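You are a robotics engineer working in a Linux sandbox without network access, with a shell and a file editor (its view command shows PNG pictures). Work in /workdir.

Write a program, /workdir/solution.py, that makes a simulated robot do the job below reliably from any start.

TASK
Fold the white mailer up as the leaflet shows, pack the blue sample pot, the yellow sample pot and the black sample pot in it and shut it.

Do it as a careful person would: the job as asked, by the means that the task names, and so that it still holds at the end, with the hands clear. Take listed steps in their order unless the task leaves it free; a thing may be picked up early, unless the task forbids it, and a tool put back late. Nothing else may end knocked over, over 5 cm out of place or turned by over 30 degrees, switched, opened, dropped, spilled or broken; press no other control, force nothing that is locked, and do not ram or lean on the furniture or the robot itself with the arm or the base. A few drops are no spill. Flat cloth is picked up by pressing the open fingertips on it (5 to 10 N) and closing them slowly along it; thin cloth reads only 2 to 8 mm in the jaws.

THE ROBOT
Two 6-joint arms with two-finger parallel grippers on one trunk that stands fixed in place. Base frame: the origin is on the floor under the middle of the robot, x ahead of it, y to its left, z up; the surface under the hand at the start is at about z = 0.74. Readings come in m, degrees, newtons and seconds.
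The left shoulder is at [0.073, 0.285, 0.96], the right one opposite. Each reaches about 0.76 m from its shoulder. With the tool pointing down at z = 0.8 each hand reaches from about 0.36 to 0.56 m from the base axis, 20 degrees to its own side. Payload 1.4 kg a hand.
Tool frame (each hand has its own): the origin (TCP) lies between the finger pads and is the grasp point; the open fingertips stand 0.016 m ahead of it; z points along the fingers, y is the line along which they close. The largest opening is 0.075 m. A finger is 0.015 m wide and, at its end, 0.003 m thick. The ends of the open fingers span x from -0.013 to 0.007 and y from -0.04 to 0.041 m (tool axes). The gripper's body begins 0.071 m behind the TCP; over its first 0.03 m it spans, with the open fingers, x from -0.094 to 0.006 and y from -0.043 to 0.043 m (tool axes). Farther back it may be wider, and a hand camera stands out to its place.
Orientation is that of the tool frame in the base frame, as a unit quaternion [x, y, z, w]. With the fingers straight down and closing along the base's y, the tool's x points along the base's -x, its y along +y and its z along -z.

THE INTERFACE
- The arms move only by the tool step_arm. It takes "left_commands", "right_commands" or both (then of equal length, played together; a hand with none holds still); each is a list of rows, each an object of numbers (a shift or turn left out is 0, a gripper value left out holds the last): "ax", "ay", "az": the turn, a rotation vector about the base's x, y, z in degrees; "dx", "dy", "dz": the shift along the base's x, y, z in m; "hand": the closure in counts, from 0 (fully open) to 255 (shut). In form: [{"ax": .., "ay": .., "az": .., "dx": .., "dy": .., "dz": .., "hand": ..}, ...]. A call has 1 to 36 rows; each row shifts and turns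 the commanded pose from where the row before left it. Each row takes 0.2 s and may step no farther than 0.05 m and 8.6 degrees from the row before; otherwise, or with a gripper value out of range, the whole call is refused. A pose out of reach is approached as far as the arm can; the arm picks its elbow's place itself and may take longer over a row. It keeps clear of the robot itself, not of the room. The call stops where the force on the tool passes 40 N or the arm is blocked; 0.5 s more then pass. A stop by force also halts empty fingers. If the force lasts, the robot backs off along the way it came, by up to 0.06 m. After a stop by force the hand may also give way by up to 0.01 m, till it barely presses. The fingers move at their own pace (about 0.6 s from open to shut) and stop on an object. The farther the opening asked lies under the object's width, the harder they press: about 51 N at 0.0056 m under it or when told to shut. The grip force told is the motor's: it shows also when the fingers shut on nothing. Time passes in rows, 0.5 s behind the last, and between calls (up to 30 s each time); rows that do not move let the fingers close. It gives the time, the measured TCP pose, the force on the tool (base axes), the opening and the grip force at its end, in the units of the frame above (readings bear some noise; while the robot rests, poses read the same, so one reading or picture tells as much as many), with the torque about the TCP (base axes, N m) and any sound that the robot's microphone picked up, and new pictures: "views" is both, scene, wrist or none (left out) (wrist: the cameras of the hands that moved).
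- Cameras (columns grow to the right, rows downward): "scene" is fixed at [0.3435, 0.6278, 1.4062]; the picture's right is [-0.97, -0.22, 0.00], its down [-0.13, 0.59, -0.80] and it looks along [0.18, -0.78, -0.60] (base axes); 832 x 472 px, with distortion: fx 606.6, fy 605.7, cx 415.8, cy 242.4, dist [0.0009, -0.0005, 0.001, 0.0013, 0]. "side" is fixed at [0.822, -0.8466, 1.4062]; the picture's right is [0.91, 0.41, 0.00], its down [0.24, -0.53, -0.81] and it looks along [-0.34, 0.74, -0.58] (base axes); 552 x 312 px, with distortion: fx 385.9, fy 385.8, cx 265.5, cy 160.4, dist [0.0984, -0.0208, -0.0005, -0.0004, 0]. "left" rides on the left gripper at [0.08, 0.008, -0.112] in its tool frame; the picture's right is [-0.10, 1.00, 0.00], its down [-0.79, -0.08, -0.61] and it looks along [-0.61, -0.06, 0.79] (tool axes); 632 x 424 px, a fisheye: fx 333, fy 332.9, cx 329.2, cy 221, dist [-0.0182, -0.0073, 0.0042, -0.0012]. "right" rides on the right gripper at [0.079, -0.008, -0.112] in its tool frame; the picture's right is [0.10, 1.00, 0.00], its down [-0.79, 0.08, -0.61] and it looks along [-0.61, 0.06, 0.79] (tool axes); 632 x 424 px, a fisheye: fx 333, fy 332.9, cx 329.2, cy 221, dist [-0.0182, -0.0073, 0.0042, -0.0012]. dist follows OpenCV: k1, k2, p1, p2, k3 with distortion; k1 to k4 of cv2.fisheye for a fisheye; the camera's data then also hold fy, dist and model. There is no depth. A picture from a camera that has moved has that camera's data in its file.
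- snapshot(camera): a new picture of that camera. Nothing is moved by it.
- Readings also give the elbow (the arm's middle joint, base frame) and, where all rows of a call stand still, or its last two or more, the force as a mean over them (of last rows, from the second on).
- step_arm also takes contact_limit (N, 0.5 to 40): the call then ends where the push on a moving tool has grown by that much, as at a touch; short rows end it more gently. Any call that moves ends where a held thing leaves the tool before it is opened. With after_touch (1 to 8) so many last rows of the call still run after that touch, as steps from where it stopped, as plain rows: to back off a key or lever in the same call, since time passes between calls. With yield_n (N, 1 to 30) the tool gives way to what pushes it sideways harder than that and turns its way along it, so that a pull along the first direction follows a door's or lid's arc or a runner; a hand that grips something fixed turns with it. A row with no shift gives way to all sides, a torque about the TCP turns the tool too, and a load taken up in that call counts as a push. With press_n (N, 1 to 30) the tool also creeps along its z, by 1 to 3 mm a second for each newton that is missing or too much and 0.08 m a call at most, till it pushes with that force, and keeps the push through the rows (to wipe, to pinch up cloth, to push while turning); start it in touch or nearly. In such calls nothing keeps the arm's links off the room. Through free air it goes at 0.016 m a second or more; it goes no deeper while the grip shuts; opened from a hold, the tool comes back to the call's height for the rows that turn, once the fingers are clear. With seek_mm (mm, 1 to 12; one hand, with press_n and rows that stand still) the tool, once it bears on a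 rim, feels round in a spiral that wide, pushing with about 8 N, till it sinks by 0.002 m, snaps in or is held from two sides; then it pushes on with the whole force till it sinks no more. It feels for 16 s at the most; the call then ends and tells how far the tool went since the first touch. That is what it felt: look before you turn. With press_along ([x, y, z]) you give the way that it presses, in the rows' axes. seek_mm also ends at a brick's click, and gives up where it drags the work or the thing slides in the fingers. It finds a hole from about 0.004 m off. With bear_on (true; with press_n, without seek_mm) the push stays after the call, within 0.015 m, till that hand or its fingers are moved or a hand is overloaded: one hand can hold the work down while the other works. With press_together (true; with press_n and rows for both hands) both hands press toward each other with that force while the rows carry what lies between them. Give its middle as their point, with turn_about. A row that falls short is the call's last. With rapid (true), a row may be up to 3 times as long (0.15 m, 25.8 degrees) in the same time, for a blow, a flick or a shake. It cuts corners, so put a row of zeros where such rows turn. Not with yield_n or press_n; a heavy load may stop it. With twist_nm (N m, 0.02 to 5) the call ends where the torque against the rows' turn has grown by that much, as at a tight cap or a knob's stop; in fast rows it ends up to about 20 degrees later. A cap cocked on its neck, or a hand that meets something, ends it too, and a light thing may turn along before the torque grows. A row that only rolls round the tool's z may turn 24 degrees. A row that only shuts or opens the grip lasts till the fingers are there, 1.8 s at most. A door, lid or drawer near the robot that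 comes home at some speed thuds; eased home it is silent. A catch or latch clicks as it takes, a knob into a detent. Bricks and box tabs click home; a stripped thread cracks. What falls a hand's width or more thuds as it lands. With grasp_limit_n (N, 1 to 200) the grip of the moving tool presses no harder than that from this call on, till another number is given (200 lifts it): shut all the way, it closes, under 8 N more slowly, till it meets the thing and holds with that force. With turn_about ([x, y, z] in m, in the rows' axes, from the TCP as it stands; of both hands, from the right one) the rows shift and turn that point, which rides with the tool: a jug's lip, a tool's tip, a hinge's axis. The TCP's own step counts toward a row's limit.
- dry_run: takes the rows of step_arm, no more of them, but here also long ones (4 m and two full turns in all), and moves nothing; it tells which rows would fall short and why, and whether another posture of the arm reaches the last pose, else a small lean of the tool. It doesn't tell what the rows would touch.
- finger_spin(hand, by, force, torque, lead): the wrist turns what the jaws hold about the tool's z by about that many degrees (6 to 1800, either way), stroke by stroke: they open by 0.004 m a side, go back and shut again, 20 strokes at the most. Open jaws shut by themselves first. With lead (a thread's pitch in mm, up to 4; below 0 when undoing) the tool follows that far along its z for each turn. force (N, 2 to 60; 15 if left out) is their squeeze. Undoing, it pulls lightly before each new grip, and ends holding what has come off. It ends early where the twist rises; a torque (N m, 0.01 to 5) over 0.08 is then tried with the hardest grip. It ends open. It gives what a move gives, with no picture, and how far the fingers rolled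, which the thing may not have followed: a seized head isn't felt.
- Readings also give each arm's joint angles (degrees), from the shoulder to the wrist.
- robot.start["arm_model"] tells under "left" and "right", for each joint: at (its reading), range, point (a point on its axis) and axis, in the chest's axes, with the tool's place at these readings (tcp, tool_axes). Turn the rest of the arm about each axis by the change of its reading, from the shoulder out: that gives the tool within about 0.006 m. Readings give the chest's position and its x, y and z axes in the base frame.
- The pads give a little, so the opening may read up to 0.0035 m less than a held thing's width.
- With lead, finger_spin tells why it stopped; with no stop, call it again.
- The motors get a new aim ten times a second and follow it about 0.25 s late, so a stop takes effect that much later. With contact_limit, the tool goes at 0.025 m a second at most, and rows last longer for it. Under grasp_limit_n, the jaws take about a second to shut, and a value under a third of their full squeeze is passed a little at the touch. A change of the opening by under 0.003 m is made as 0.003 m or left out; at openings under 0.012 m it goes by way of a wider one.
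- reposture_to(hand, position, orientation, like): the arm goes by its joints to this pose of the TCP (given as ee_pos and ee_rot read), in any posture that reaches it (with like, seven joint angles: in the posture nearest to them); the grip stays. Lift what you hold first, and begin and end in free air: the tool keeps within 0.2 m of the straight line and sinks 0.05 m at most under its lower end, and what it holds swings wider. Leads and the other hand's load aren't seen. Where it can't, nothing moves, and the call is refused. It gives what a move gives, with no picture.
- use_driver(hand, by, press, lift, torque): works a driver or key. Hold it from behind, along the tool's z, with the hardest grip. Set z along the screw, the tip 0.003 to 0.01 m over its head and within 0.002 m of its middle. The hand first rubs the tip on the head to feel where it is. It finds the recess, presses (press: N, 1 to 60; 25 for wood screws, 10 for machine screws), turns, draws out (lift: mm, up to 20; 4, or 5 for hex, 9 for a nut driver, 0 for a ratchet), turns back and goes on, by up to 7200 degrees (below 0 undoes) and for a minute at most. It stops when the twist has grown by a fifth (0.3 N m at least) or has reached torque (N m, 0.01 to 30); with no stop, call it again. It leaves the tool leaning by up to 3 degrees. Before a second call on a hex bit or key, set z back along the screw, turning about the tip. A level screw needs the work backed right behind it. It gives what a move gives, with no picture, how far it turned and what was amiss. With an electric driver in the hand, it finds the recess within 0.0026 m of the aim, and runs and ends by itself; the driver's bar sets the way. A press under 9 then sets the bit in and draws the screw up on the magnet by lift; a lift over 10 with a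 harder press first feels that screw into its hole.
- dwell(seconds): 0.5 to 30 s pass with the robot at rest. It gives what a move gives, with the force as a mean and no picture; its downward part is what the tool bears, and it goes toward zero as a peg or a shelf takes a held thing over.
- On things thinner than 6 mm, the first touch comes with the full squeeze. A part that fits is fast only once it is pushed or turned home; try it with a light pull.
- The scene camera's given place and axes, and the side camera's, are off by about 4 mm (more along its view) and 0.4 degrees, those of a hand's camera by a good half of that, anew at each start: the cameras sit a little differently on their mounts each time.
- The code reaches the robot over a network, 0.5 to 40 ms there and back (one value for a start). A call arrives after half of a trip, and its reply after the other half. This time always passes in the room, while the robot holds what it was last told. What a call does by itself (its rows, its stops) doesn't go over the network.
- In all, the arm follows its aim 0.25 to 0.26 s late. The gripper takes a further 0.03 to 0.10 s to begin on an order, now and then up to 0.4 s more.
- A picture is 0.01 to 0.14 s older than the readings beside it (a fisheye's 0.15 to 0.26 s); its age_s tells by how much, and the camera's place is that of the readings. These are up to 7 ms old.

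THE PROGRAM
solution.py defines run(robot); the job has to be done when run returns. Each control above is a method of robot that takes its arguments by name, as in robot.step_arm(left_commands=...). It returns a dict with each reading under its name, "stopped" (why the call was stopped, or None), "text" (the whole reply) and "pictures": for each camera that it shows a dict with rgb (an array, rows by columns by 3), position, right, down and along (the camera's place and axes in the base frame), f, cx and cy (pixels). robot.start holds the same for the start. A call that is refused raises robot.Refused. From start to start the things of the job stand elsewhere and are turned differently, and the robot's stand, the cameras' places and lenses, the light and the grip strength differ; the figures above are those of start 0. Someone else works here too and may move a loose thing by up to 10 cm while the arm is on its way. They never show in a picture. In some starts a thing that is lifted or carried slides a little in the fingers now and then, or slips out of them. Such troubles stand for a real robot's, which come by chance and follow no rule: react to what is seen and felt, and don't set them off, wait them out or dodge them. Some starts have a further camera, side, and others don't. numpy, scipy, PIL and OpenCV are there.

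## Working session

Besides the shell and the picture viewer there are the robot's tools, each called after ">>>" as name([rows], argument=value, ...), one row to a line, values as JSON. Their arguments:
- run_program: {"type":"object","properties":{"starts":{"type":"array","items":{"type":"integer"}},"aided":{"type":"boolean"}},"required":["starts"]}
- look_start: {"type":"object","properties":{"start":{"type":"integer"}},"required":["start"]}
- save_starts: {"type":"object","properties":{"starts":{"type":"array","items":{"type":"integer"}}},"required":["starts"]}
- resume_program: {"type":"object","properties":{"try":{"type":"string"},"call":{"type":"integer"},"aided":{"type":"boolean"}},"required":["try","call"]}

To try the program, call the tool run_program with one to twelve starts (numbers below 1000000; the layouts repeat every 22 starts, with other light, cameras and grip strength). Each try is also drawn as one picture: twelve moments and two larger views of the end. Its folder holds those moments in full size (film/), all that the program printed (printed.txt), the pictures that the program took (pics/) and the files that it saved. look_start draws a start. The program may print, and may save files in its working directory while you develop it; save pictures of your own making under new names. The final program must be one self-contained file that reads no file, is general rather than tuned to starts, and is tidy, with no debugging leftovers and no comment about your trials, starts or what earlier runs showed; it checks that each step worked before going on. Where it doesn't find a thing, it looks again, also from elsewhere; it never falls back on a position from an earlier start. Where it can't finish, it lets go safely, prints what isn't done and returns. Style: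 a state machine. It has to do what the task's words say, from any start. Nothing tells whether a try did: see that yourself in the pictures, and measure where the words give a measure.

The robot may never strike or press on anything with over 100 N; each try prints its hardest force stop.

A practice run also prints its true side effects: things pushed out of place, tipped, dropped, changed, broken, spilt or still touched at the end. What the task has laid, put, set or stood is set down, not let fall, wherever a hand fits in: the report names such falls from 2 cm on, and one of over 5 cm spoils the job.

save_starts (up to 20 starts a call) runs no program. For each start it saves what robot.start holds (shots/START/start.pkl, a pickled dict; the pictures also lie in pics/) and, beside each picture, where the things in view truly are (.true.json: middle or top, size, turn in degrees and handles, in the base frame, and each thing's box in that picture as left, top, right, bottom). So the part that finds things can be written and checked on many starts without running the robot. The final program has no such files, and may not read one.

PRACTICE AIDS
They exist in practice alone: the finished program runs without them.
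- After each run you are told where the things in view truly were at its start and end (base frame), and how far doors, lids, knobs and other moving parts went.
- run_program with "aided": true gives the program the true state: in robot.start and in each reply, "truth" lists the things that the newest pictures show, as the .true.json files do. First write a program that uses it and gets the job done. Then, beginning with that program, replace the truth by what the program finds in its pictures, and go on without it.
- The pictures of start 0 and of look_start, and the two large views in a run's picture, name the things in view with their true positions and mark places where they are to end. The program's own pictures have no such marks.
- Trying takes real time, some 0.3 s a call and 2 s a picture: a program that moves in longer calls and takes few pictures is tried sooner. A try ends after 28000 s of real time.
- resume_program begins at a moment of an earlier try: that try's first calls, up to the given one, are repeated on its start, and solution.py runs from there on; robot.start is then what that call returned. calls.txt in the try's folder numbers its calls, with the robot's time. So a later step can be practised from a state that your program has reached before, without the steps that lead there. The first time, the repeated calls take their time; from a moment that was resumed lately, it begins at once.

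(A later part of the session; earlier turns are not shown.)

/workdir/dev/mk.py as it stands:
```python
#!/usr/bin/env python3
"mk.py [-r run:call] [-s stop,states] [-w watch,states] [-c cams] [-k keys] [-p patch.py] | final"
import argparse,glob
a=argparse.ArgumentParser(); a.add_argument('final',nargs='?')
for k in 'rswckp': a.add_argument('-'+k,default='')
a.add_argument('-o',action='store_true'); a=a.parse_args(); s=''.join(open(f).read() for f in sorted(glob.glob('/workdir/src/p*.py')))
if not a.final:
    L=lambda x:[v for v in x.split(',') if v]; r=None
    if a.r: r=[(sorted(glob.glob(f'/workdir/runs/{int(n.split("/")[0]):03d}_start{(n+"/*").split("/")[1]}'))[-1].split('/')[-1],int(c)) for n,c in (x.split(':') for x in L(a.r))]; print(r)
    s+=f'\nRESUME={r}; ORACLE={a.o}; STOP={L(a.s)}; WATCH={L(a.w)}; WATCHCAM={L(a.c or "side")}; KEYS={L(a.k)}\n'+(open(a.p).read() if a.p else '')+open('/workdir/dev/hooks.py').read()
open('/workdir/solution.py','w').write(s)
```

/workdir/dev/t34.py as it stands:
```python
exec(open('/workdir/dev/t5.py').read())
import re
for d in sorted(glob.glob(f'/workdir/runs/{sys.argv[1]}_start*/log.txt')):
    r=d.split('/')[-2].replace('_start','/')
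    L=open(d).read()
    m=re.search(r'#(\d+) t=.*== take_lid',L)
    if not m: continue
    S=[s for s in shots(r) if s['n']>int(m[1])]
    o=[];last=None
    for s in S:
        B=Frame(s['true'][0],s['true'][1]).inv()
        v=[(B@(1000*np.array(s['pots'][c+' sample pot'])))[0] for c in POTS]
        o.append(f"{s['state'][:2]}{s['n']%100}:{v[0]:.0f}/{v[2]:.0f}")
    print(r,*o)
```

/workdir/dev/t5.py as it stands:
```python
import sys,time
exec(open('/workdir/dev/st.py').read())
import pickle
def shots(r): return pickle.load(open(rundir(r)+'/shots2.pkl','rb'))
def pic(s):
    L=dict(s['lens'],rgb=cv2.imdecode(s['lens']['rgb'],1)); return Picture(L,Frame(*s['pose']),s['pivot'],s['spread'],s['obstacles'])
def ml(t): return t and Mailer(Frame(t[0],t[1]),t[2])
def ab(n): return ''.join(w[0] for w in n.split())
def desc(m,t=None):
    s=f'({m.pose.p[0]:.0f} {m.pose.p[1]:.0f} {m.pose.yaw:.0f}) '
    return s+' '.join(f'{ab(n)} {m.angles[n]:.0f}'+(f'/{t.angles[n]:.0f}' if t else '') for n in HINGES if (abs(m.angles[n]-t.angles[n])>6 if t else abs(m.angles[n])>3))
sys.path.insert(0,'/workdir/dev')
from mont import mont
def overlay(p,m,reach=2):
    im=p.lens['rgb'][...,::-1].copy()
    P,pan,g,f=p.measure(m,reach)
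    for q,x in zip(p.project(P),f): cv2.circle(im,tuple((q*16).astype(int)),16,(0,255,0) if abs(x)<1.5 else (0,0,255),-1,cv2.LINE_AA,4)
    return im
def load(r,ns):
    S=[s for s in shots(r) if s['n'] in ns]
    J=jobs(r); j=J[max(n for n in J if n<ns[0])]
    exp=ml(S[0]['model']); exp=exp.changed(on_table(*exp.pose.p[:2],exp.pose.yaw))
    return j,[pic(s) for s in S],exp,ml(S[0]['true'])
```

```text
truly, at the end (base frame, m): white mailer middle [0.449, 0.053, 0.741], turned -79.0 degrees; blue sample pot middle [0.47, 0.086, 0.755], turned 100.0 degrees; white mailer inside top [0.453, 0.054, 0.743], turned -79.0 degrees; yellow sample pot middle [0.479, 0.032, 0.755], turned 1.0 degrees; black sample pot middle [0.426, 0.048, 0.755], turned -162.0 degrees; white mailer left wall top middle [0.432, 0.142, 0.805], turned to 81.6 degrees (shut 90.0, open 0.0); white mailer left front ear middle [0.398, 0.136, 0.772], turned to 89.5 degrees (shut 90.0, open 0.0); white mailer left outer wall middle [0.431, 0.145, 0.773], turned to 89.6 degrees (shut 90.0, open 0.0); white mailer left inner wall middle [0.433, 0.138, 0.774], turned to 97.7 degrees (shut 90.0, open 0.0); white mailer left lid wing middle [0.435, 0.129, 0.779], turned to 103.2 degrees (shut 90.0, open 0.0); white mailer left back ear middle [0.465, 0.148, 0.771], turned to 89.6 degrees (shut 90.0, open 0.0); white mailer lid middle [0.449, 0.053, 0.802], turned to 91.0 degrees (shut 90.0, open 0.0); white mailer front wall middle [0.388, 0.042, 0.773], turned to 89.2 degrees (shut 90.0, open 0.0); white mailer tuck flap middle [0.391, 0.042, 0.772], turned to 88.6 degrees (shut 90.0, open 0.0); white mailer right front ear middle [0.432, -0.042, 0.772], turned to 89.5 degrees (shut 90.0, open 0.0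); white mailer right wall top middle [0.466, -0.035, 0.805], turned to 80.2 degrees (shut 90.0, open 0.0)
truly, parts that move: white mailer left back ear turns from 90 (shut) to 0 (open) degrees: 0 at the start, 0 to 154.2 on the way, 89.6 at the end; white mailer left lid wing turns from 90 (shut) to 0 (open) degrees: 0 at the start, 0 to 172 on the way, 103.2 at the end; white mailer left wall top turns from 90 (shut) to 0 (open) degrees: 0 at the start, 0 to 98.9 on the way, 81.6 at the end; white mailer left inner wall turns from 90 (shut) to 0 (open) degrees: 0 at the start, 0 to 105.1 on the way, 97.7 at the end; white mailer left outer wall turns from 90 (shut) to 0 (open) degrees: 0 at the start, 0 to 90.4 on the way, 89.6 at the end; white mailer left front ear turns from 90 (shut) to 0 (open) degrees: -0 at the start, -27.4 to 149.4 on the way, 89.5 at the end; white mailer back wall turns from 90 (shut) to 0 (open) degrees: -0 at the start, -0.2 to 91.2 on the way, 91.2 at the end; white mailer lid turns from 90 (shut) to 0 (open) degrees: -0 at the start, -3 to 91 on the way, 91 at the end
DONE #472 t=846 real=1616 end

start 154: the program ran to its end; ended at 850 s after 474 calls; force stops 2, the hardest at 40 N; side effects: none; picture: runs/121_start154/film.png
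truly, at the start (base frame, m): white mailer middle [0.417, -0.103, 0.741], turned 61.0 degrees; blue sample pot middle [0.444, 0.148, 0.752], turned -98.0 degrees; white mailer inside top [0.414, -0.101, 0.743], turned 61.0 degrees; yellow sample pot middle [0.41, -0.456, 0.752], turned -54.0 degrees; black sample pot middle [0.498, -0.32, 0.752], turned -34.0 degrees; white mailer right lid wing middle [0.305, 0.079, 0.741], turned to 0.0 degrees (shut 90.0, open 0.0); white mailer lid middle [0.255, -0.015, 0.741], turned to -0.0 degrees (shut 90.0, open 0.0); white mailer tuck flap middle [0.178, 0.027, 0.741], turned to -0.0 degrees (shut 90.0, open 0.0); white mailer right back ear middle [0.393, 0.044, 0.741], turned to 0.0 degrees (shut 90.0, open 0.0); white mailer back wall middle [0.336, -0.058, 0.741], turned to -0.0 degrees (shut 90.0, open 0.0); white mailer left lid wing middle [0.204, -0.107, 0.741], turned to 0.0 degrees (shut 90.0, open 0.0); white mailer right outer wall middle [0.477, 0.007, 0.741], turned to 0.0 degrees (shut 90.0, open 0.0); white mailer left back ear middle [0.281, -0.162, 0.741], turned to 0.0 degrees (shut 90.0, open 0.0); white mailer right wall top middle [0.494, 0.038, 0.741], turned to 0.0 degrees (shut 90.0, open 0.0); white mailer right inner wall middle [0.51, 0.068, 0.741], turned to 0.0 degrees (shut 90.0, open 0.0); white mailer left outer wall middle [0.358, -0.213, 0.741], turned to 0.0 degrees (shut 90.0, open 0.0)
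truly, at the end (base frame, m): white mailer middle [0.437, 0.05, 0.741], turned -80.0 degrees; blue sample pot middle [0.447, 0.081, 0.755], turned -66.0 degrees; white mailer inside top [0.441, 0.051, 0.743], turned -80.0 degrees; black sample pot middle [0.414, 0.046, 0.755], turned -20.0 degrees; white mailer left wall top middle [0.422, 0.139, 0.805], turned to 80.5 degrees (shut 90.0, open 0.0); white mailer left front ear middle [0.388, 0.133, 0.772], turned to 89.5 degrees (shut 90.0, open 0.0); white mailer left outer wall middle [0.421, 0.142, 0.773], turned to 89.6 degrees (shut 90.0, open 0.0); white mailer left inner wall middle [0.422, 0.135, 0.775], turned to 98.8 degrees (shut 90.0, open 0.0); white mailer left lid wing middle [0.424, 0.126, 0.779], turned to 103.2 degrees (shut 90.0, open 0.0); white mailer left back ear middle [0.455, 0.145, 0.771], turned to 89.6 degrees (shut 90.0, open 0.0); white mailer lid middle [0.437, 0.05, 0.802], turned to 91.1 degrees (shut 90.0, open 0.0); white mailer front wall middle [0.376, 0.04, 0.773], turned to 89.2 degrees (shut 90.0, open 0.0); white mailer tuck flap middle [0.379, 0.04, 0.772], turned to 88.5 degrees (shut 90.0, open 0.0); white mailer right front ear middle [0.418, -0.044, 0.772], turned to 89.5 degrees (shut 90.0, open 0.0); white mailer right wall top middle [0.452, -0.039, 0.805], turned to 82.0 degrees (shut 90.0, open 0.0); white mailer back wall middle [0.497, 0.06, 0.773], turned to 91.2 degrees (shut 90.0, open 0.0)
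truly, parts that move: white mailer right lid wing turns from 90 (shut) to 0 (open) degrees: 0 at the start, -1 to 172 on the way, 103.3 at the end; white mailer lid turns from 90 (shut) to 0 (open) degrees: -0 at the start, -2.1 to 91.1 on the way, 91.1 at the end; white mailer tuck flap turns from 90 (shut) to 0 (open) degrees: -0 at the start, -0 to 115.2 on the way, 88.5 at the end; white mailer right back ear turns from 90 (shut) to 0 (open) degrees: 0 at the start, 0 to 153.6 on the way, 89.6 at the end; white mailer back wall turns from 90 (shut) to 0 (open) degrees: -0 at the start, -0.5 to 91.2 on the way, 91.2 at the end; white mailer left lid wing turns from 90 (shut) to 0 (open) degrees: 0 at the start, 0 to 172 on the way, 103.2 at the end; white mailer right outer wall turns from 90 (shut) to 0 (open) degrees: 0 at the start, 0 to 90.4 on the way, 89.6 at the end; white mailer left back ear turns from 90 (shut) to 0 (open) degrees: 0 at the start, 0 to 153.5 on the way, 89.6 at the end
DONE #474 t=850 real=1632 end

start 155: the program ran to its end; ended at 822 s after 462 calls; force stops 0; side effects: none; picture: runs/121_start155/film.png
truly, at the start (base frame, m): white mailer middle [0.452, 0.123, 0.741], turned -71.0 degrees; blue sample pot middle [0.558, 0.372, 0.752], turned -11.0 degrees; white mailer inside top [0.456, 0.124, 0.743], turned -71.0 degrees; yellow sample pot middle [0.564, -0.135, 0.752], turned 113.0 degrees; black sample pot middle [0.472, -0.194, 0.752], turned -176.0 degrees; white mailer right front ear middle [0.405, -0.018, 0.741], turned to -0.0 degrees (shut 90.0, open 0.0); white mailer left front ear middle [0.326, 0.203, 0.741], turned to -0.0 degrees (shut 90.0, open 0.0); white mailer left outer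 wall middle [0.41, 0.241, 0.741], turned to 0.0 degrees (shut 90.0, open 0.0); white mailer left wall top middle [0.399, 0.274, 0.741], turned to 0.0 degrees (shut 90.0, open 0.0); white mailer front wall middle [0.365, 0.092, 0.741], turned to 0.0 degrees (shut 90.0, open 0.0); white mailer left inner wall middle [0.387, 0.306, 0.741], turned to 0.0 degrees (shut 90.0, open 0.0); white mailer left back ear middle [0.499, 0.264, 0.741], turned to 0.0 degrees (shut 90.0, open 0.0); white mailer right outer wall middle [0.494, 0.005, 0.741], turned to 0.0 degrees (shut 90.0, open 0.0); white mailer right wall top middle [0.505, -0.028, 0.741], turned to 0.0 degrees (shut 90.0, open 0.0); white mailer right inner wall middle [0.517, -0.06, 0.741], turned to 0.0 degrees (shut 90.0, open 0.0); white mailer back wall middle [0.54, 0.154, 0.741], turned to -0.0 degrees (shut 90.0, open 0.0)
truly, at the end (base frame, m): white mailer middle [0.447, 0.042, 0.741], turned -80.0 degrees; blue sample pot middle [0.459, 0.072, 0.755], turned -7.0 degrees; white mailer inside top [0.451, 0.043, 0.743], turned -80.0 degrees; yellow sample pot middle [0.467, 0.017, 0.755], turned 103.0 degrees; black sample pot middle [0.419, 0.035, 0.755], turned -178.0 degrees; white mailer left wall top middle [0.432, 0.131, 0.805], turned to 82.0 degrees (shut 90.0, open 0.0); white mailer left front ear middle [0.398, 0.126, 0.772], turned to 89.5 degrees (shut 90.0, open 0.0); white mailer left outer wall middle [0.431, 0.135, 0.773], turned to 89.6 degrees (shut 90.0, open 0.0); white mailer left inner wall middle [0.433, 0.128, 0.774], turned to 97.3 degrees (shut 90.0, open 0.0); white mailer left lid wing middle [0.434, 0.118, 0.779], turned to 103.2 degrees (shut 90.0, open 0.0); white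 mailer left back ear middle [0.465, 0.137, 0.771], turned to 89.6 degrees (shut 90.0, open 0.0); white mailer lid middle [0.447, 0.043, 0.802], turned to 91.0 degrees (shut 90.0, open 0.0); white mailer right front ear middle [0.428, -0.052, 0.772], turned to 89.5 degrees (shut 90.0, open 0.0); white mailer front wall middle [0.386, 0.032, 0.773], turned to 89.2 degrees (shut 90.0, open 0.0); white mailer tuck flap middle [0.389, 0.033, 0.772], turned to 88.6 degrees (shut 90.0, open 0.0); white mailer right wall top middle [0.462, -0.046, 0.805], turned to 80.8 degrees (shut 90.0, open 0.0)
truly, parts that move: white mailer right front ear turns from 90 (shut) to 0 (open) degrees: -0 at the start, -31.9 to 147.8 on the way, 89.5 at the end; white mailer left front ear turns from 90 (shut) to 0 (open) degrees: -0 at the start, -31.9 to 148.5 on the way, 89.5 at the end; white mailer left outer wall turns from 90 (shut) to 0 (open) degrees: 0 at the start, -0.2 to 90.4 on the way, 89.6 at the end; white mailer left wall top turns from 90 (shut) to 0 (open) degrees: 0 at the start, -0.1 to 98.2 on the way, 82 at the end; white mailer front wall turns from 90 (shut) to 0 (open) degrees: 0 at the start, -0.1 to 149.4 on the way, 89.2 at the end; white mailer left inner wall turns from 90 (shut) to 0 (open) degrees: 0 at the start, 0 to 110.5 on the way, 97.3 at the end; white mailer left back ear turns from 90 (shut) to 0 (open) degrees: 0 at the start, 0 to 153.7 on the way, 89.6 at the end; white mailer right outer wall turns from 90 (shut) to 0 (open) degrees: 0 at the start, 0 to 90.4 on the way, 89.6 at the end
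DONE #462 t=822 real=1586 end

start 156: the program ran to its end; ended at 863 s after 484 calls; force stops 0; side effects: none; picture: runs/121_start156/film.png
truly, at the start (base frame, m): white mailer middle [0.322, 0.064, 0.741], turned -87.0 degrees; blue sample pot middle [0.557, 0.288, 0.752], turned 170.0 degrees; white mailer inside top [0.326, 0.065, 0.743], turned -87.0 degrees; yellow sample pot middle [0.468, -0.166, 0.752], turned -47.0 degrees; black sample pot middle [0.585, -0.104, 0.752], turned 18.0 degrees; white mailer left outer wall middle [0.315, 0.189, 0.741], turned to 0.0 degrees (shut 90.0, open 0.0); white mailer left wall top middle [0.313, 0.224, 0.741], turned to 0.0 degrees (shut 90.0, open 0.0); white mailer left front ear middle [0.224, 0.176, 0.741], turned to -0.0 degrees (shut 90.0, open 0.0); white mailer left inner wall middle [0.311, 0.258, 0.741], turned to 0.0 degrees (shut 90.0, open 0.0); white mailer front wall middle [0.23, 0.059, 0.741], turned to 0.0 degrees (shut 90.0, open 0.0); white mailer left back ear middle [0.407, 0.187, 0.741], turned to 0.0 degrees (shut 90.0, open 0.0); white mailer back wall middle [0.415, 0.07, 0.741], turned to -0.0 degrees (shut 90.0, open 0.0); white mailer left lid wing middle [0.501, 0.18, 0.741], turned to 0.0 degrees (shut 90.0, open 0.0); white mailer right outer wall middle [0.329, -0.06, 0.741], turned to 0.0 degrees (shut 90.0, open 0.0); white mailer right front ear middle [0.237, -0.058, 0.741], turned to -0.0 degrees (shut 90.0, open 0.0); white mailer lid middle [0.506, 0.075, 0.741], turned to -0.0 degrees (shut 90.0, open 0.0)
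truly, at the end (base frame, m): white mailer middle [0.441, 0.072, 0.741], turned -81.0 degrees; blue sample pot middle [0.453, 0.103, 0.755], turned -176.0 degrees; white mailer inside top [0.445, 0.073, 0.743], turned -81.0 degrees; yellow sample pot middle [0.461, 0.044, 0.755], turned -56.0 degrees; black sample pot middle [0.413, 0.064, 0.755], turned 4.0 degrees; white mailer left wall top middle [0.427, 0.161, 0.805], turned to 79.6 degrees (shut 90.0, open 0.0); white mailer left front ear middle [0.393, 0.156, 0.772], turned to 89.6 degrees (shut 90.0, open 0.0); white mailer left outer wall middle [0.427, 0.164, 0.773], turned to 89.7 degrees (shut 90.0, open 0.0); white mailer left inner wall middle [0.428, 0.157, 0.775], turned to 99.7 degrees (shut 90.0, open 0.0); white mailer left lid wing middle [0.43, 0.148, 0.779], turned to 103.2 degrees (shut 90.0, open 0.0); white mailer left back ear middle [0.46, 0.166, 0.771], turned to 89.6 degrees (shut 90.0, open 0.0); white mailer lid middle [0.442, 0.072, 0.802], turned to 91.0 degrees (shut 90.0, open 0.0); white mailer front wall middle [0.38, 0.062, 0.773], turned to 89.2 degrees (shut 90.0, open 0.0); white mailer tuck flap middle [0.383, 0.063, 0.772], turned to 88.6 degrees (shut 90.0, open 0.0); white mailer right front ear middle [0.421, -0.022, 0.772], turned to 89.6 degrees (shut 90.0, open 0.0); white mailer right wall top middle [0.456, -0.017, 0.805], turned to 79.9 degrees (shut 90.0, open 0.0)
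truly, parts that move: white mailer left outer wall turns from 90 (shut) to 0 (open) degrees: 0 at the start, 0 to 90.4 on the way, 89.7 at the end; white mailer left wall top turns from 90 (shut) to 0 (open) degrees: 0 at the start, -0.1 to 98.2 on the way, 79.6 at the end; white mailer left front ear turns from 90 (shut) to 0 (open) degrees: -0 at the start, -20.1 to 150.8 on the way, 89.6 at the end; white mailer left inner wall turns from 90 (shut) to 0 (open) degrees: 0 at the start, 0 to 110.9 on the way, 99.7 at the end; white mailer front wall turns from 90 (shut) to 0 (open) degrees: 0 at the start, 0 to 145.3 on the way, 89.2 at the end; white mailer left back ear turns from 90 (shut) to 0 (open) degrees: 0 at the start, 0 to 153.7 on the way, 89.6 at the end; white mailer back wall turns from 90 (shut) to 0 (open) degrees: -0 at the start, -0.4 to 91.2 on the way, 91.2 at the end; white mailer left lid wing turns from 90 (shut) to 0 (open) degrees: 0 at the start, 0 to 172 on the way, 103.2 at the end
DONE #484 t=863 real=1566 end

start 157: the program ran to its end; ended at 880 s after 500 calls; force stops 0; side effects: none; picture: runs/121_start157/film.png
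truly, at the start (base frame, m): white mailer middle [0.448, -0.006, 0.741], turned -110.0 degrees; blue sample pot middle [0.449, 0.297, 0.752], turned 18.0 degrees; white mailer inside top [0.452, -0.007, 0.743], turned -110.0 degrees; yellow sample pot middle [0.303, -0.274, 0.752], turned -103.0 degrees; black sample pot middle [0.512, -0.209, 0.752], turned 41.0 degrees; white mailer left front ear middle [0.403, 0.136, 0.741], turned to -0.0 degrees (shut 90.0, open 0.0); white mailer front wall middle [0.361, 0.026, 0.741], turned to 0.0 degrees (shut 90.0, open 0.0); white mailer right front ear middle [0.322, -0.085, 0.741], turned to -0.0 degrees (shut 90.0, open 0.0); white mailer right inner wall middle [0.381, -0.188, 0.741], turned to 0.0 degrees (shut 90.0, open 0.0); white mailer right wall top middle [0.393, -0.156, 0.741], turned to 0.0 degrees (shut 90.0, open 0.0); white mailer right outer wall middle [0.405, -0.123, 0.741], turned to 0.0 degrees (shut 90.0, open 0.0); white mailer left outer wall middle [0.491, 0.111, 0.741], turned to 0.0 degrees (shut 90.0, open 0.0); white mailer left wall top middle [0.503, 0.144, 0.741], turned to 0.0 degrees (shut 90.0, open 0.0); white mailer left inner wall middle [0.515, 0.176, 0.741], turned to 0.0 degrees (shut 90.0, open 0.0); white mailer right back ear middle [0.494, -0.148, 0.741], turned to 0.0 degrees (shut 90.0, open 0.0); white mailer left back ear middle [0.575, 0.073, 0.741], turned to 0.0 degrees (shut 90.0, open 0.0)
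truly, at the end (base frame, m): white mailer middle [0.453, 0.053, 0.741], turned -80.0 degrees; blue sample pot middle [0.464, 0.085, 0.755], turned 31.0 degrees; white mailer inside top [0.457, 0.054, 0.743], turned -80.0 degrees; yellow sample pot middle [0.474, 0.029, 0.755], turned -108.0 degrees; black sample pot middle [0.425, 0.046, 0.755], turned 42.0 degrees; white mailer left wall top middle [0.437, 0.142, 0.805], turned to 79.9 degrees (shut 90.0, open 0.0); white mailer left front ear middle [0.403, 0.136, 0.772], turned to 89.5 degrees (shut 90.0, open 0.0); white mailer left outer wall middle [0.436, 0.145, 0.773], turned to 89.6 degrees (shut 90.0, open 0.0); white mailer left inner wall middle [0.437, 0.138, 0.775], turned to 99.3 degrees (shut 90.0, open 0.0); white mailer left lid wing middle [0.439, 0.128, 0.779], turned to 103.3 degrees (shut 90.0, open 0.0); white mailer left back ear middle [0.47, 0.147, 0.771], turned to 89.6 degrees (shut 90.0, open 0.0); white mailer lid middle [0.453, 0.053, 0.802], turned to 91.0 degrees (shut 90.0, open 0.0); white mailer front wall middle [0.392, 0.042, 0.773], turned to 89.2 degrees (shut 90.0, open 0.0); white mailer tuck flap middle [0.395, 0.043, 0.772], turned to 88.6 degrees (shut 90.0, open 0.0); white mailer right front ear middle [0.435, -0.042, 0.772], turned to 89.5 degrees (shut 90.0, open 0.0); white mailer right wall top middle [0.469, -0.036, 0.805], turned to 80.8 degrees (shut 90.0, open 0.0)
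truly, parts that move: white mailer left front ear turns from 90 (shut) to 0 (open) degrees: -0 at the start, -17.5 to 151 on the way, 89.5 at the end; white mailer front wall turns from 90 (shut) to 0 (open) degrees: 0 at the start, 0 to 144.2 on the way, 89.2 at the end; white mailer right front ear turns from 90 (shut) to 0 (open) degrees: -0 at the start, -17.5 to 147.6 on the way, 89.5 at the end; white mailer right inner wall turns from 90 (shut) to 0 (open) degrees: 0 at the start, -0.1 to 107 on the way, 98.5 at the end; white mailer right wall top turns from 90 (shut) to 0 (open) degrees: 0 at the start, 0 to 98.1 on the way, 80.8 at the end; white mailer right outer wall turns from 90 (shut) to 0 (open) degrees: 0 at the start, 0 to 90.4 on the way, 89.6 at the end; white mailer left outer wall turns from 90 (shut) to 0 (open) degrees: 0 at the start, 0 to 90.4 on the way, 89.6 at the end; white mailer left wall top turns from 90 (shut) to 0 (open) degrees: 0 at the start, 0 to 97.1 on the way, 79.9 at the end
DONE #500 t=880 real=1592 end

start 158: the program ran to its end; ended at 874 s after 497 calls; force stops 0; side effects: none; picture: runs/121_start158/film.png
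truly, at the start (base frame, m): white mailer middle [0.427, -0.021, 0.741], turned -105.0 degrees; blue sample pot middle [0.575, 0.373, 0.752], turned 164.0 degrees; white mailer inside top [0.431, -0.022, 0.743], turned -105.0 degrees; yellow sample pot middle [0.455, -0.353, 0.752], turned 140.0 degrees; black sample pot middle [0.515, -0.263, 0.752], turned 137.0 degrees; white mailer left front ear middle [0.369, 0.116, 0.741], turned to -0.0 degrees (shut 90.0, open 0.0); white mailer front wall middle [0.338, 0.003, 0.741], turned to 0.0 degrees (shut 90.0, open 0.0); white mailer left outer wall middle [0.459, 0.1, 0.741], turned to 0.0 degrees (shut 90.0, open 0.0); white mailer left wall top middle [0.468, 0.134, 0.741], turned to 0.0 degrees (shut 90.0, open 0.0); white mailer left inner wall middle [0.477, 0.167, 0.741], turned to 0.0 degrees (shut 90.0, open 0.0); white mailer right front ear middle [0.308, -0.111, 0.741], turned to -0.0 degrees (shut 90.0, open 0.0); white mailer left back ear middle [0.546, 0.069, 0.741], turned to 0.0 degrees (shut 90.0, open 0.0); white mailer back wall middle [0.517, -0.045, 0.741], turned to -0.0 degrees (shut 90.0, open 0.0); white mailer right outer wall middle [0.395, -0.142, 0.741], turned to 0.0 degrees (shut 90.0, open 0.0); white mailer right wall top middle [0.386, -0.176, 0.741], turned to 0.0 degrees (shut 90.0, open 0.0); white mailer right back ear middle [0.486, -0.158, 0.741], turned to 0.0 degrees (shut 90.0, open 0.0)
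truly, at the end (base frame, m): white mailer middle [0.46, 0.068, 0.741], turned -80.0 degrees; blue sample pot middle [0.475, 0.101, 0.755], turned 169.0 degrees; white mailer inside top [0.464, 0.069, 0.743], turned -80.0 degrees; yellow sample pot middle [0.482, 0.043, 0.755], turned 158.0 degrees; black sample pot middle [0.431, 0.06, 0.755], turned 145.0 degrees; white mailer left wall top middle [0.445, 0.157, 0.805], turned to 80.7 degrees (shut 90.0, open 0.0); white mailer left front ear middle [0.411, 0.151, 0.772], turned to 89.5 degrees (shut 90.0, open 0.0); white mailer left outer wall middle [0.444, 0.16, 0.773], turned to 89.6 degrees (shut 90.0, open 0.0); white mailer left inner wall middle [0.445, 0.153, 0.775], turned to 98.6 degrees (shut 90.0, open 0.0); white mailer left lid wing middle [0.447, 0.144, 0.779], turned to 103.2 degrees (shut 90.0, open 0.0); white mailer left back ear middle [0.478, 0.163, 0.771], turned to 89.6 degrees (shut 90.0, open 0.0); white mailer lid middle [0.461, 0.068, 0.802], turned to 91.0 degrees (shut 90.0, open 0.0); white mailer front wall middle [0.399, 0.057, 0.773], turned to 89.2 degrees (shut 90.0, open 0.0); white mailer tuck flap middle [0.402, 0.058, 0.772], turned to 88.6 degrees (shut 90.0, open 0.0); white mailer right wall top middle [0.476, -0.021, 0.805], turned to 82.5 degrees (shut 90.0, open 0.0); white mailer back wall middle [0.52, 0.079, 0.773], turned to 91.2 degrees (shut 90.0, open 0.0)
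truly, parts that move: white mailer left front ear turns from 90 (shut) to 0 (open) degrees: -0 at the start, -26.6 to 150.8 on the way, 89.5 at the end; white mailer front wall turns from 90 (shut) to 0 (open) degrees: 0 at the start, 0 to 147.6 on the way, 89.2 at the end; white mailer left outer wall turns from 90 (shut) to 0 (open) degrees: 0 at the start, 0 to 90.4 on the way, 89.6 at the end; white mailer left wall top turns from 90 (shut) to 0 (open) degrees: 0 at the start, 0 to 97.5 on the way, 80.7 at the end; white mailer left inner wall turns from 90 (shut) to 0 (open) degrees: 0 at the start, 0 to 108.3 on the way, 98.6 at the end; white mailer right front ear turns from 90 (shut) to 0 (open) degrees: -0 at the start, -26.6 to 148.2 on the way, 89.5 at the end; white mailer left back ear turns from 90 (shut) to 0 (open) degrees: 0 at the start, 0 to 153.1 on the way, 89.6 at the end; white mailer back wall turns from 90 (shut) to 0 (open) degrees: -0 at the start, -0.4 to 91.2 on the way, 91.2 at the end
DONE #497 t=874 real=1647 end

start 159: the program ran to its end; ended at 841 s after 465 calls; force stops 0; side effects: none; picture: runs/121_start159/film.png
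truly, at the start (base frame, m): white mailer middle [0.441, 0.146, 0.741], turned 99.0 degrees; blue sample pot middle [0.616, 0.36, 0.752], turned 133.0 degrees; white mailer inside top [0.437, 0.145, 0.743], turned 99.0 degrees; yellow sample pot middle [0.573, -0.091, 0.752], turned -118.0 degrees; black sample pot middle [0.513, -0.16, 0.752], turned 1.0 degrees; white mailer right back ear middle [0.332, 0.247, 0.741], turned to 0.0 degrees (shut 90.0, open 0.0); white mailer right lid wing middle [0.242, 0.221, 0.741], turned to 0.0 degrees (shut 90.0, open 0.0); white mailer right outer wall middle [0.422, 0.269, 0.741], turned to 0.0 degrees (shut 90.0, open 0.0); white mailer right wall top middle [0.416, 0.304, 0.741], turned to 0.0 degrees (shut 90.0, open 0.0); white mailer back wall middle [0.349, 0.131, 0.741], turned to -0.0 degrees (shut 90.0, open 0.0); white mailer right inner wall middle [0.411, 0.337, 0.741], turned to 0.0 degrees (shut 90.0, open 0.0); white mailer lid middle [0.259, 0.117, 0.741], turned to -0.0 degrees (shut 90.0, open 0.0); white mailer right front ear middle [0.513, 0.276, 0.741], turned to -0.0 degrees (shut 90.0, open 0.0); white mailer tuck flap middle [0.172, 0.103, 0.741], turned to -0.0 degrees (shut 90.0, open 0.0); white mailer front wall middle [0.533, 0.16, 0.741], turned to 0.0 degrees (shut 90.0, open 0.0); white mailer left lid wing middle [0.275, 0.012, 0.741], turned to 0.0 degrees (shut 90.0, open 0.0)
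truly, at the end (base frame, m): white mailer middle [0.442, 0.045, 0.741], turned -80.0 degrees; blue sample pot middle [0.457, 0.077, 0.755], turned 140.0 degrees; white mailer inside top [0.445, 0.046, 0.743], turned -80.0 degrees; white mailer left wall top middle [0.426, 0.134, 0.805], turned to 81.4 degrees (shut 90.0, open 0.0); white mailer left front ear middle [0.392, 0.128, 0.772], turned to 89.5 degrees (shut 90.0, open 0.0); white mailer left outer wall middle [0.425, 0.137, 0.773], turned to 89.6 degrees (shut 90.0, open 0.0); white mailer left inner wall middle [0.427, 0.13, 0.775], turned to 97.8 degrees (shut 90.0, open 0.0); white mailer left lid wing middle [0.429, 0.12, 0.779], turned to 103.3 degrees (shut 90.0, open 0.0); white mailer left back ear middle [0.459, 0.139, 0.771], turned to 89.6 degrees (shut 90.0, open 0.0); white mailer lid middle [0.442, 0.045, 0.802], turned to 91.0 degrees (shut 90.0, open 0.0); white mailer front wall middle [0.381, 0.034, 0.773], turned to 89.2 degrees (shut 90.0, open 0.0); white mailer tuck flap middle [0.383, 0.035, 0.772], turned to 88.6 degrees (shut 90.0, open 0.0); white mailer right front ear middle [0.423, -0.05, 0.772], turned to 89.5 degrees (shut 90.0, open 0.0); white mailer right wall top middle [0.457, -0.044, 0.805], turned to 79.9 degrees (shut 90.0, open 0.0); white mailer right outer wall middle [0.458, -0.047, 0.773], turned to 89.6 degrees (shut 90.0, open 0.0); white mailer back wall middle [0.501, 0.055, 0.773], turned to 91.2 degrees (shut 90.0, open 0.0)
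truly, parts that move: white mailer right back ear turns from 90 (shut) to 0 (open) degrees: 0 at the start, 0 to 153.5 on the way, 89.6 at the end; white mailer right lid wing turns from 90 (shut) to 0 (open) degrees: 0 at the start, -0.1 to 172 on the way, 103.3 at the end; white mailer right outer wall turns from 90 (shut) to 0 (open) degrees: 0 at the start, 0 to 90.4 on the way, 89.6 at the end; white mailer right wall top turns from 90 (shut) to 0 (open) degrees: 0 at the start, 0 to 98.2 on the way, 79.9 at the end; white mailer back wall turns from 90 (shut) to 0 (open) degrees: -0 at the start, -0.4 to 91.2 on the way, 91.2 at the end; white mailer right inner wall turns from 90 (shut) to 0 (open) degrees: 0 at the start, 0 to 109.6 on the way, 99.4 at the end; white mailer lid turns from 90 (shut) to 0 (open) degrees: -0 at the start, -2.7 to 91 on the way, 91 at the end; white mailer right front ear turns from 90 (shut) to 0 (open) degrees: -0 at the start, -26.8 to 150 on the way, 89.5 at the end
DONE #465 t=841 real=1624 end
```

```bash
cd /workdir && python3 dev/mk.py final && awk 'length>100' solution.py | head && python3 -m py_compile solution.py && wc solution.py && python3 dev/t34.py 121 | tail -30
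```

```text
 1928 11063 93130 solution.py
121/141 ta8:22/-22 ta9:22/-22 ch40:23/-23 ch41:23/-23 tu43:23/-23 tu45:22/-23 tu47:20/-27 tu49:20/-27 tu51:21/-26 tu53:21/-25 tu55:20/-27 tu57:20/-27 tu59:20/-27 tu61:20/-27 sh63:20/-27 sh65:20/-27 sh67:20/-27 sh70:20/-27 ch73:20/-27 ch74:20/-27
121/149 ta0:24/-24 ta1:24/-24 ch32:24/-24 ch33:24/-24 tu35:23/-24 tu37:24/-24 tu39:22/-26 tu41:23/-27 tu43:23/-27 tu45:23/-27 tu47:23/-26 tu49:23/-26 tu51:22/-27 tu53:22/-28 sh55:22/-28 sh57:22/-28 sh59:22/-28 sh62:22/-28 ch65:22/-28 ch66:22/-28
121/151 ta13:22/-20 ta14:22/-20 ch45:23/-19 ch46:23/-19 tu48:23/-19 tu50:23/-19 tu52:22/-23 tu54:21/-23 tu56:21/-23 tu58:20/-24 tu60:22/-23 tu62:22/-23 tu64:20/-24 tu66:21/-25 sh68:22/-24 sh70:21/-24 sh72:21/-25 sh75:20/-25 ch78:20/-25 ch79:20/-25
121/152 ta27:21/-21 ta28:21/-21 ch60:20/-21 ch61:20/-21 tu63:21/-20 tu65:21/-20 tu67:20/-24 tu69:20/-24 tu71:20/-24 tu73:20/-24 tu75:20/-24 tu77:20/-24 tu79:19/-25 tu81:19/-25 sh83:19/-26 sh85:19/-26 sh87:20/-25 sh90:20/-25 ch93:19/-25 ch94:19/-25
121/153 ta4:28/-20 ta5:28/-20 ch37:29/-19 ch38:29/-19 tu40:28/-20 tu42:29/-19 tu44:28/-22 tu46:28/-22 tu48:27/-22 tu50:27/-22 tu52:27/-22 tu54:27/-22 tu56:27/-24 tu58:27/-24 sh60:26/-24 sh62:27/-24 sh64:27/-24 sh67:27/-24 ch70:27/-24 ch71:27/-24
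121/154 ta6:17/-19 ta7:17/-19 ch39:18/-19 ch40:18/-19 tu42:18/-19 tu44:17/-19 tu46:15/-23 tu48:15/-23 tu50:16/-23 tu52:16/-22 tu54:15/-23 tu56:15/-23 tu58:15/-24 tu60:15/-22 sh62:16/-22 sh64:15/-23 sh66:15/-23 sh69:15/-23 ch72:15/-23 ch73:15/-23
121/155 ta94:21/-22 ta95:21/-22 ch27:20/-24 ch28:20/-24 tu30:20/-24 tu32:20/-23 tu34:18/-27 tu36:18/-27 tu38:18/-27 tu40:17/-28 tu42:16/-28 tu44:16/-28 tu46:17/-28 tu48:16/-29 sh50:17/-29 sh52:17/-29 sh54:17/-29 sh57:17/-29 ch60:17/-29 ch61:17/-29
121/156 ta16:17/-27 ta17:17/-27 ch49:18/-26 ch50:18/-26 tu52:19/-25 tu54:18/-26 tu56:17/-27 tu58:17/-27 tu60:17/-27 tu62:17/-27 tu64:17/-27 tu66:17/-27 tu68:17/-29 tu70:16/-30 sh72:16/-30 sh74:16/-30 sh76:17/-29 sh79:17/-29 ch82:17/-29 ch83:17/-29
121/157 ta33:19/-23 ta34:19/-23 ch65:19/-25 ch66:19/-25 tu68:19/-25 tu70:20/-24 tu72:17/-27 tu74:18/-27 tu76:17/-27 tu78:18/-27 tu80:18/-27 tu82:17/-28 tu84:17/-29 tu86:16/-29 sh88:16/-29 sh90:16/-29 sh92:16/-29 sh95:16/-29 ch98:16/-29 ch99:16/-29
121/158 ta30:23/-26 ta31:23/-26 ch62:23/-25 ch63:23/-25 tu65:22/-26 tu67:22/-26 tu69:22/-28 tu71:22/-28 tu73:22/-28 tu75:21/-28 tu77:22/-28 tu79:20/-29 tu81:20/-30 tu83:20/-31 sh85:20/-30 sh87:21/-30 sh89:21/-30 sh92:21/-30 ch95:20/-30 ch96:20/-30
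121/159 ta98:25/-20 ta99:25/-20 ch30:23/-22 ch31:23/-22 tu33:23/-22 tu35:23/-22 tu37:22/-25 tu39:21/-25 tu41:22/-25 tu43:22/-25 tu45:21/-26 tu47:21/-26 tu49:20/-27 tu51:20/-26 sh53:21/-25 sh55:21/-26 sh57:20/-26 sh60:20/-26 ch63:20/-26 ch64:20/-26
121/87 ta0:27/-18 ta1:27/-18 ch32:27/-18 ch33:27/-18 tu35:27/-18 tu37:27/-18 tu39:27/-20 tu41:27/-20 tu43:27/-21 tu45:26/-21 tu47:26/-22 tu49:26/-22 tu51:26/-22 tu53:26/-22 sh55:26/-22 sh57:26/-22 sh59:26/-22 sh62:26/-22 ch65:26/-22 ch66:26/-22
```

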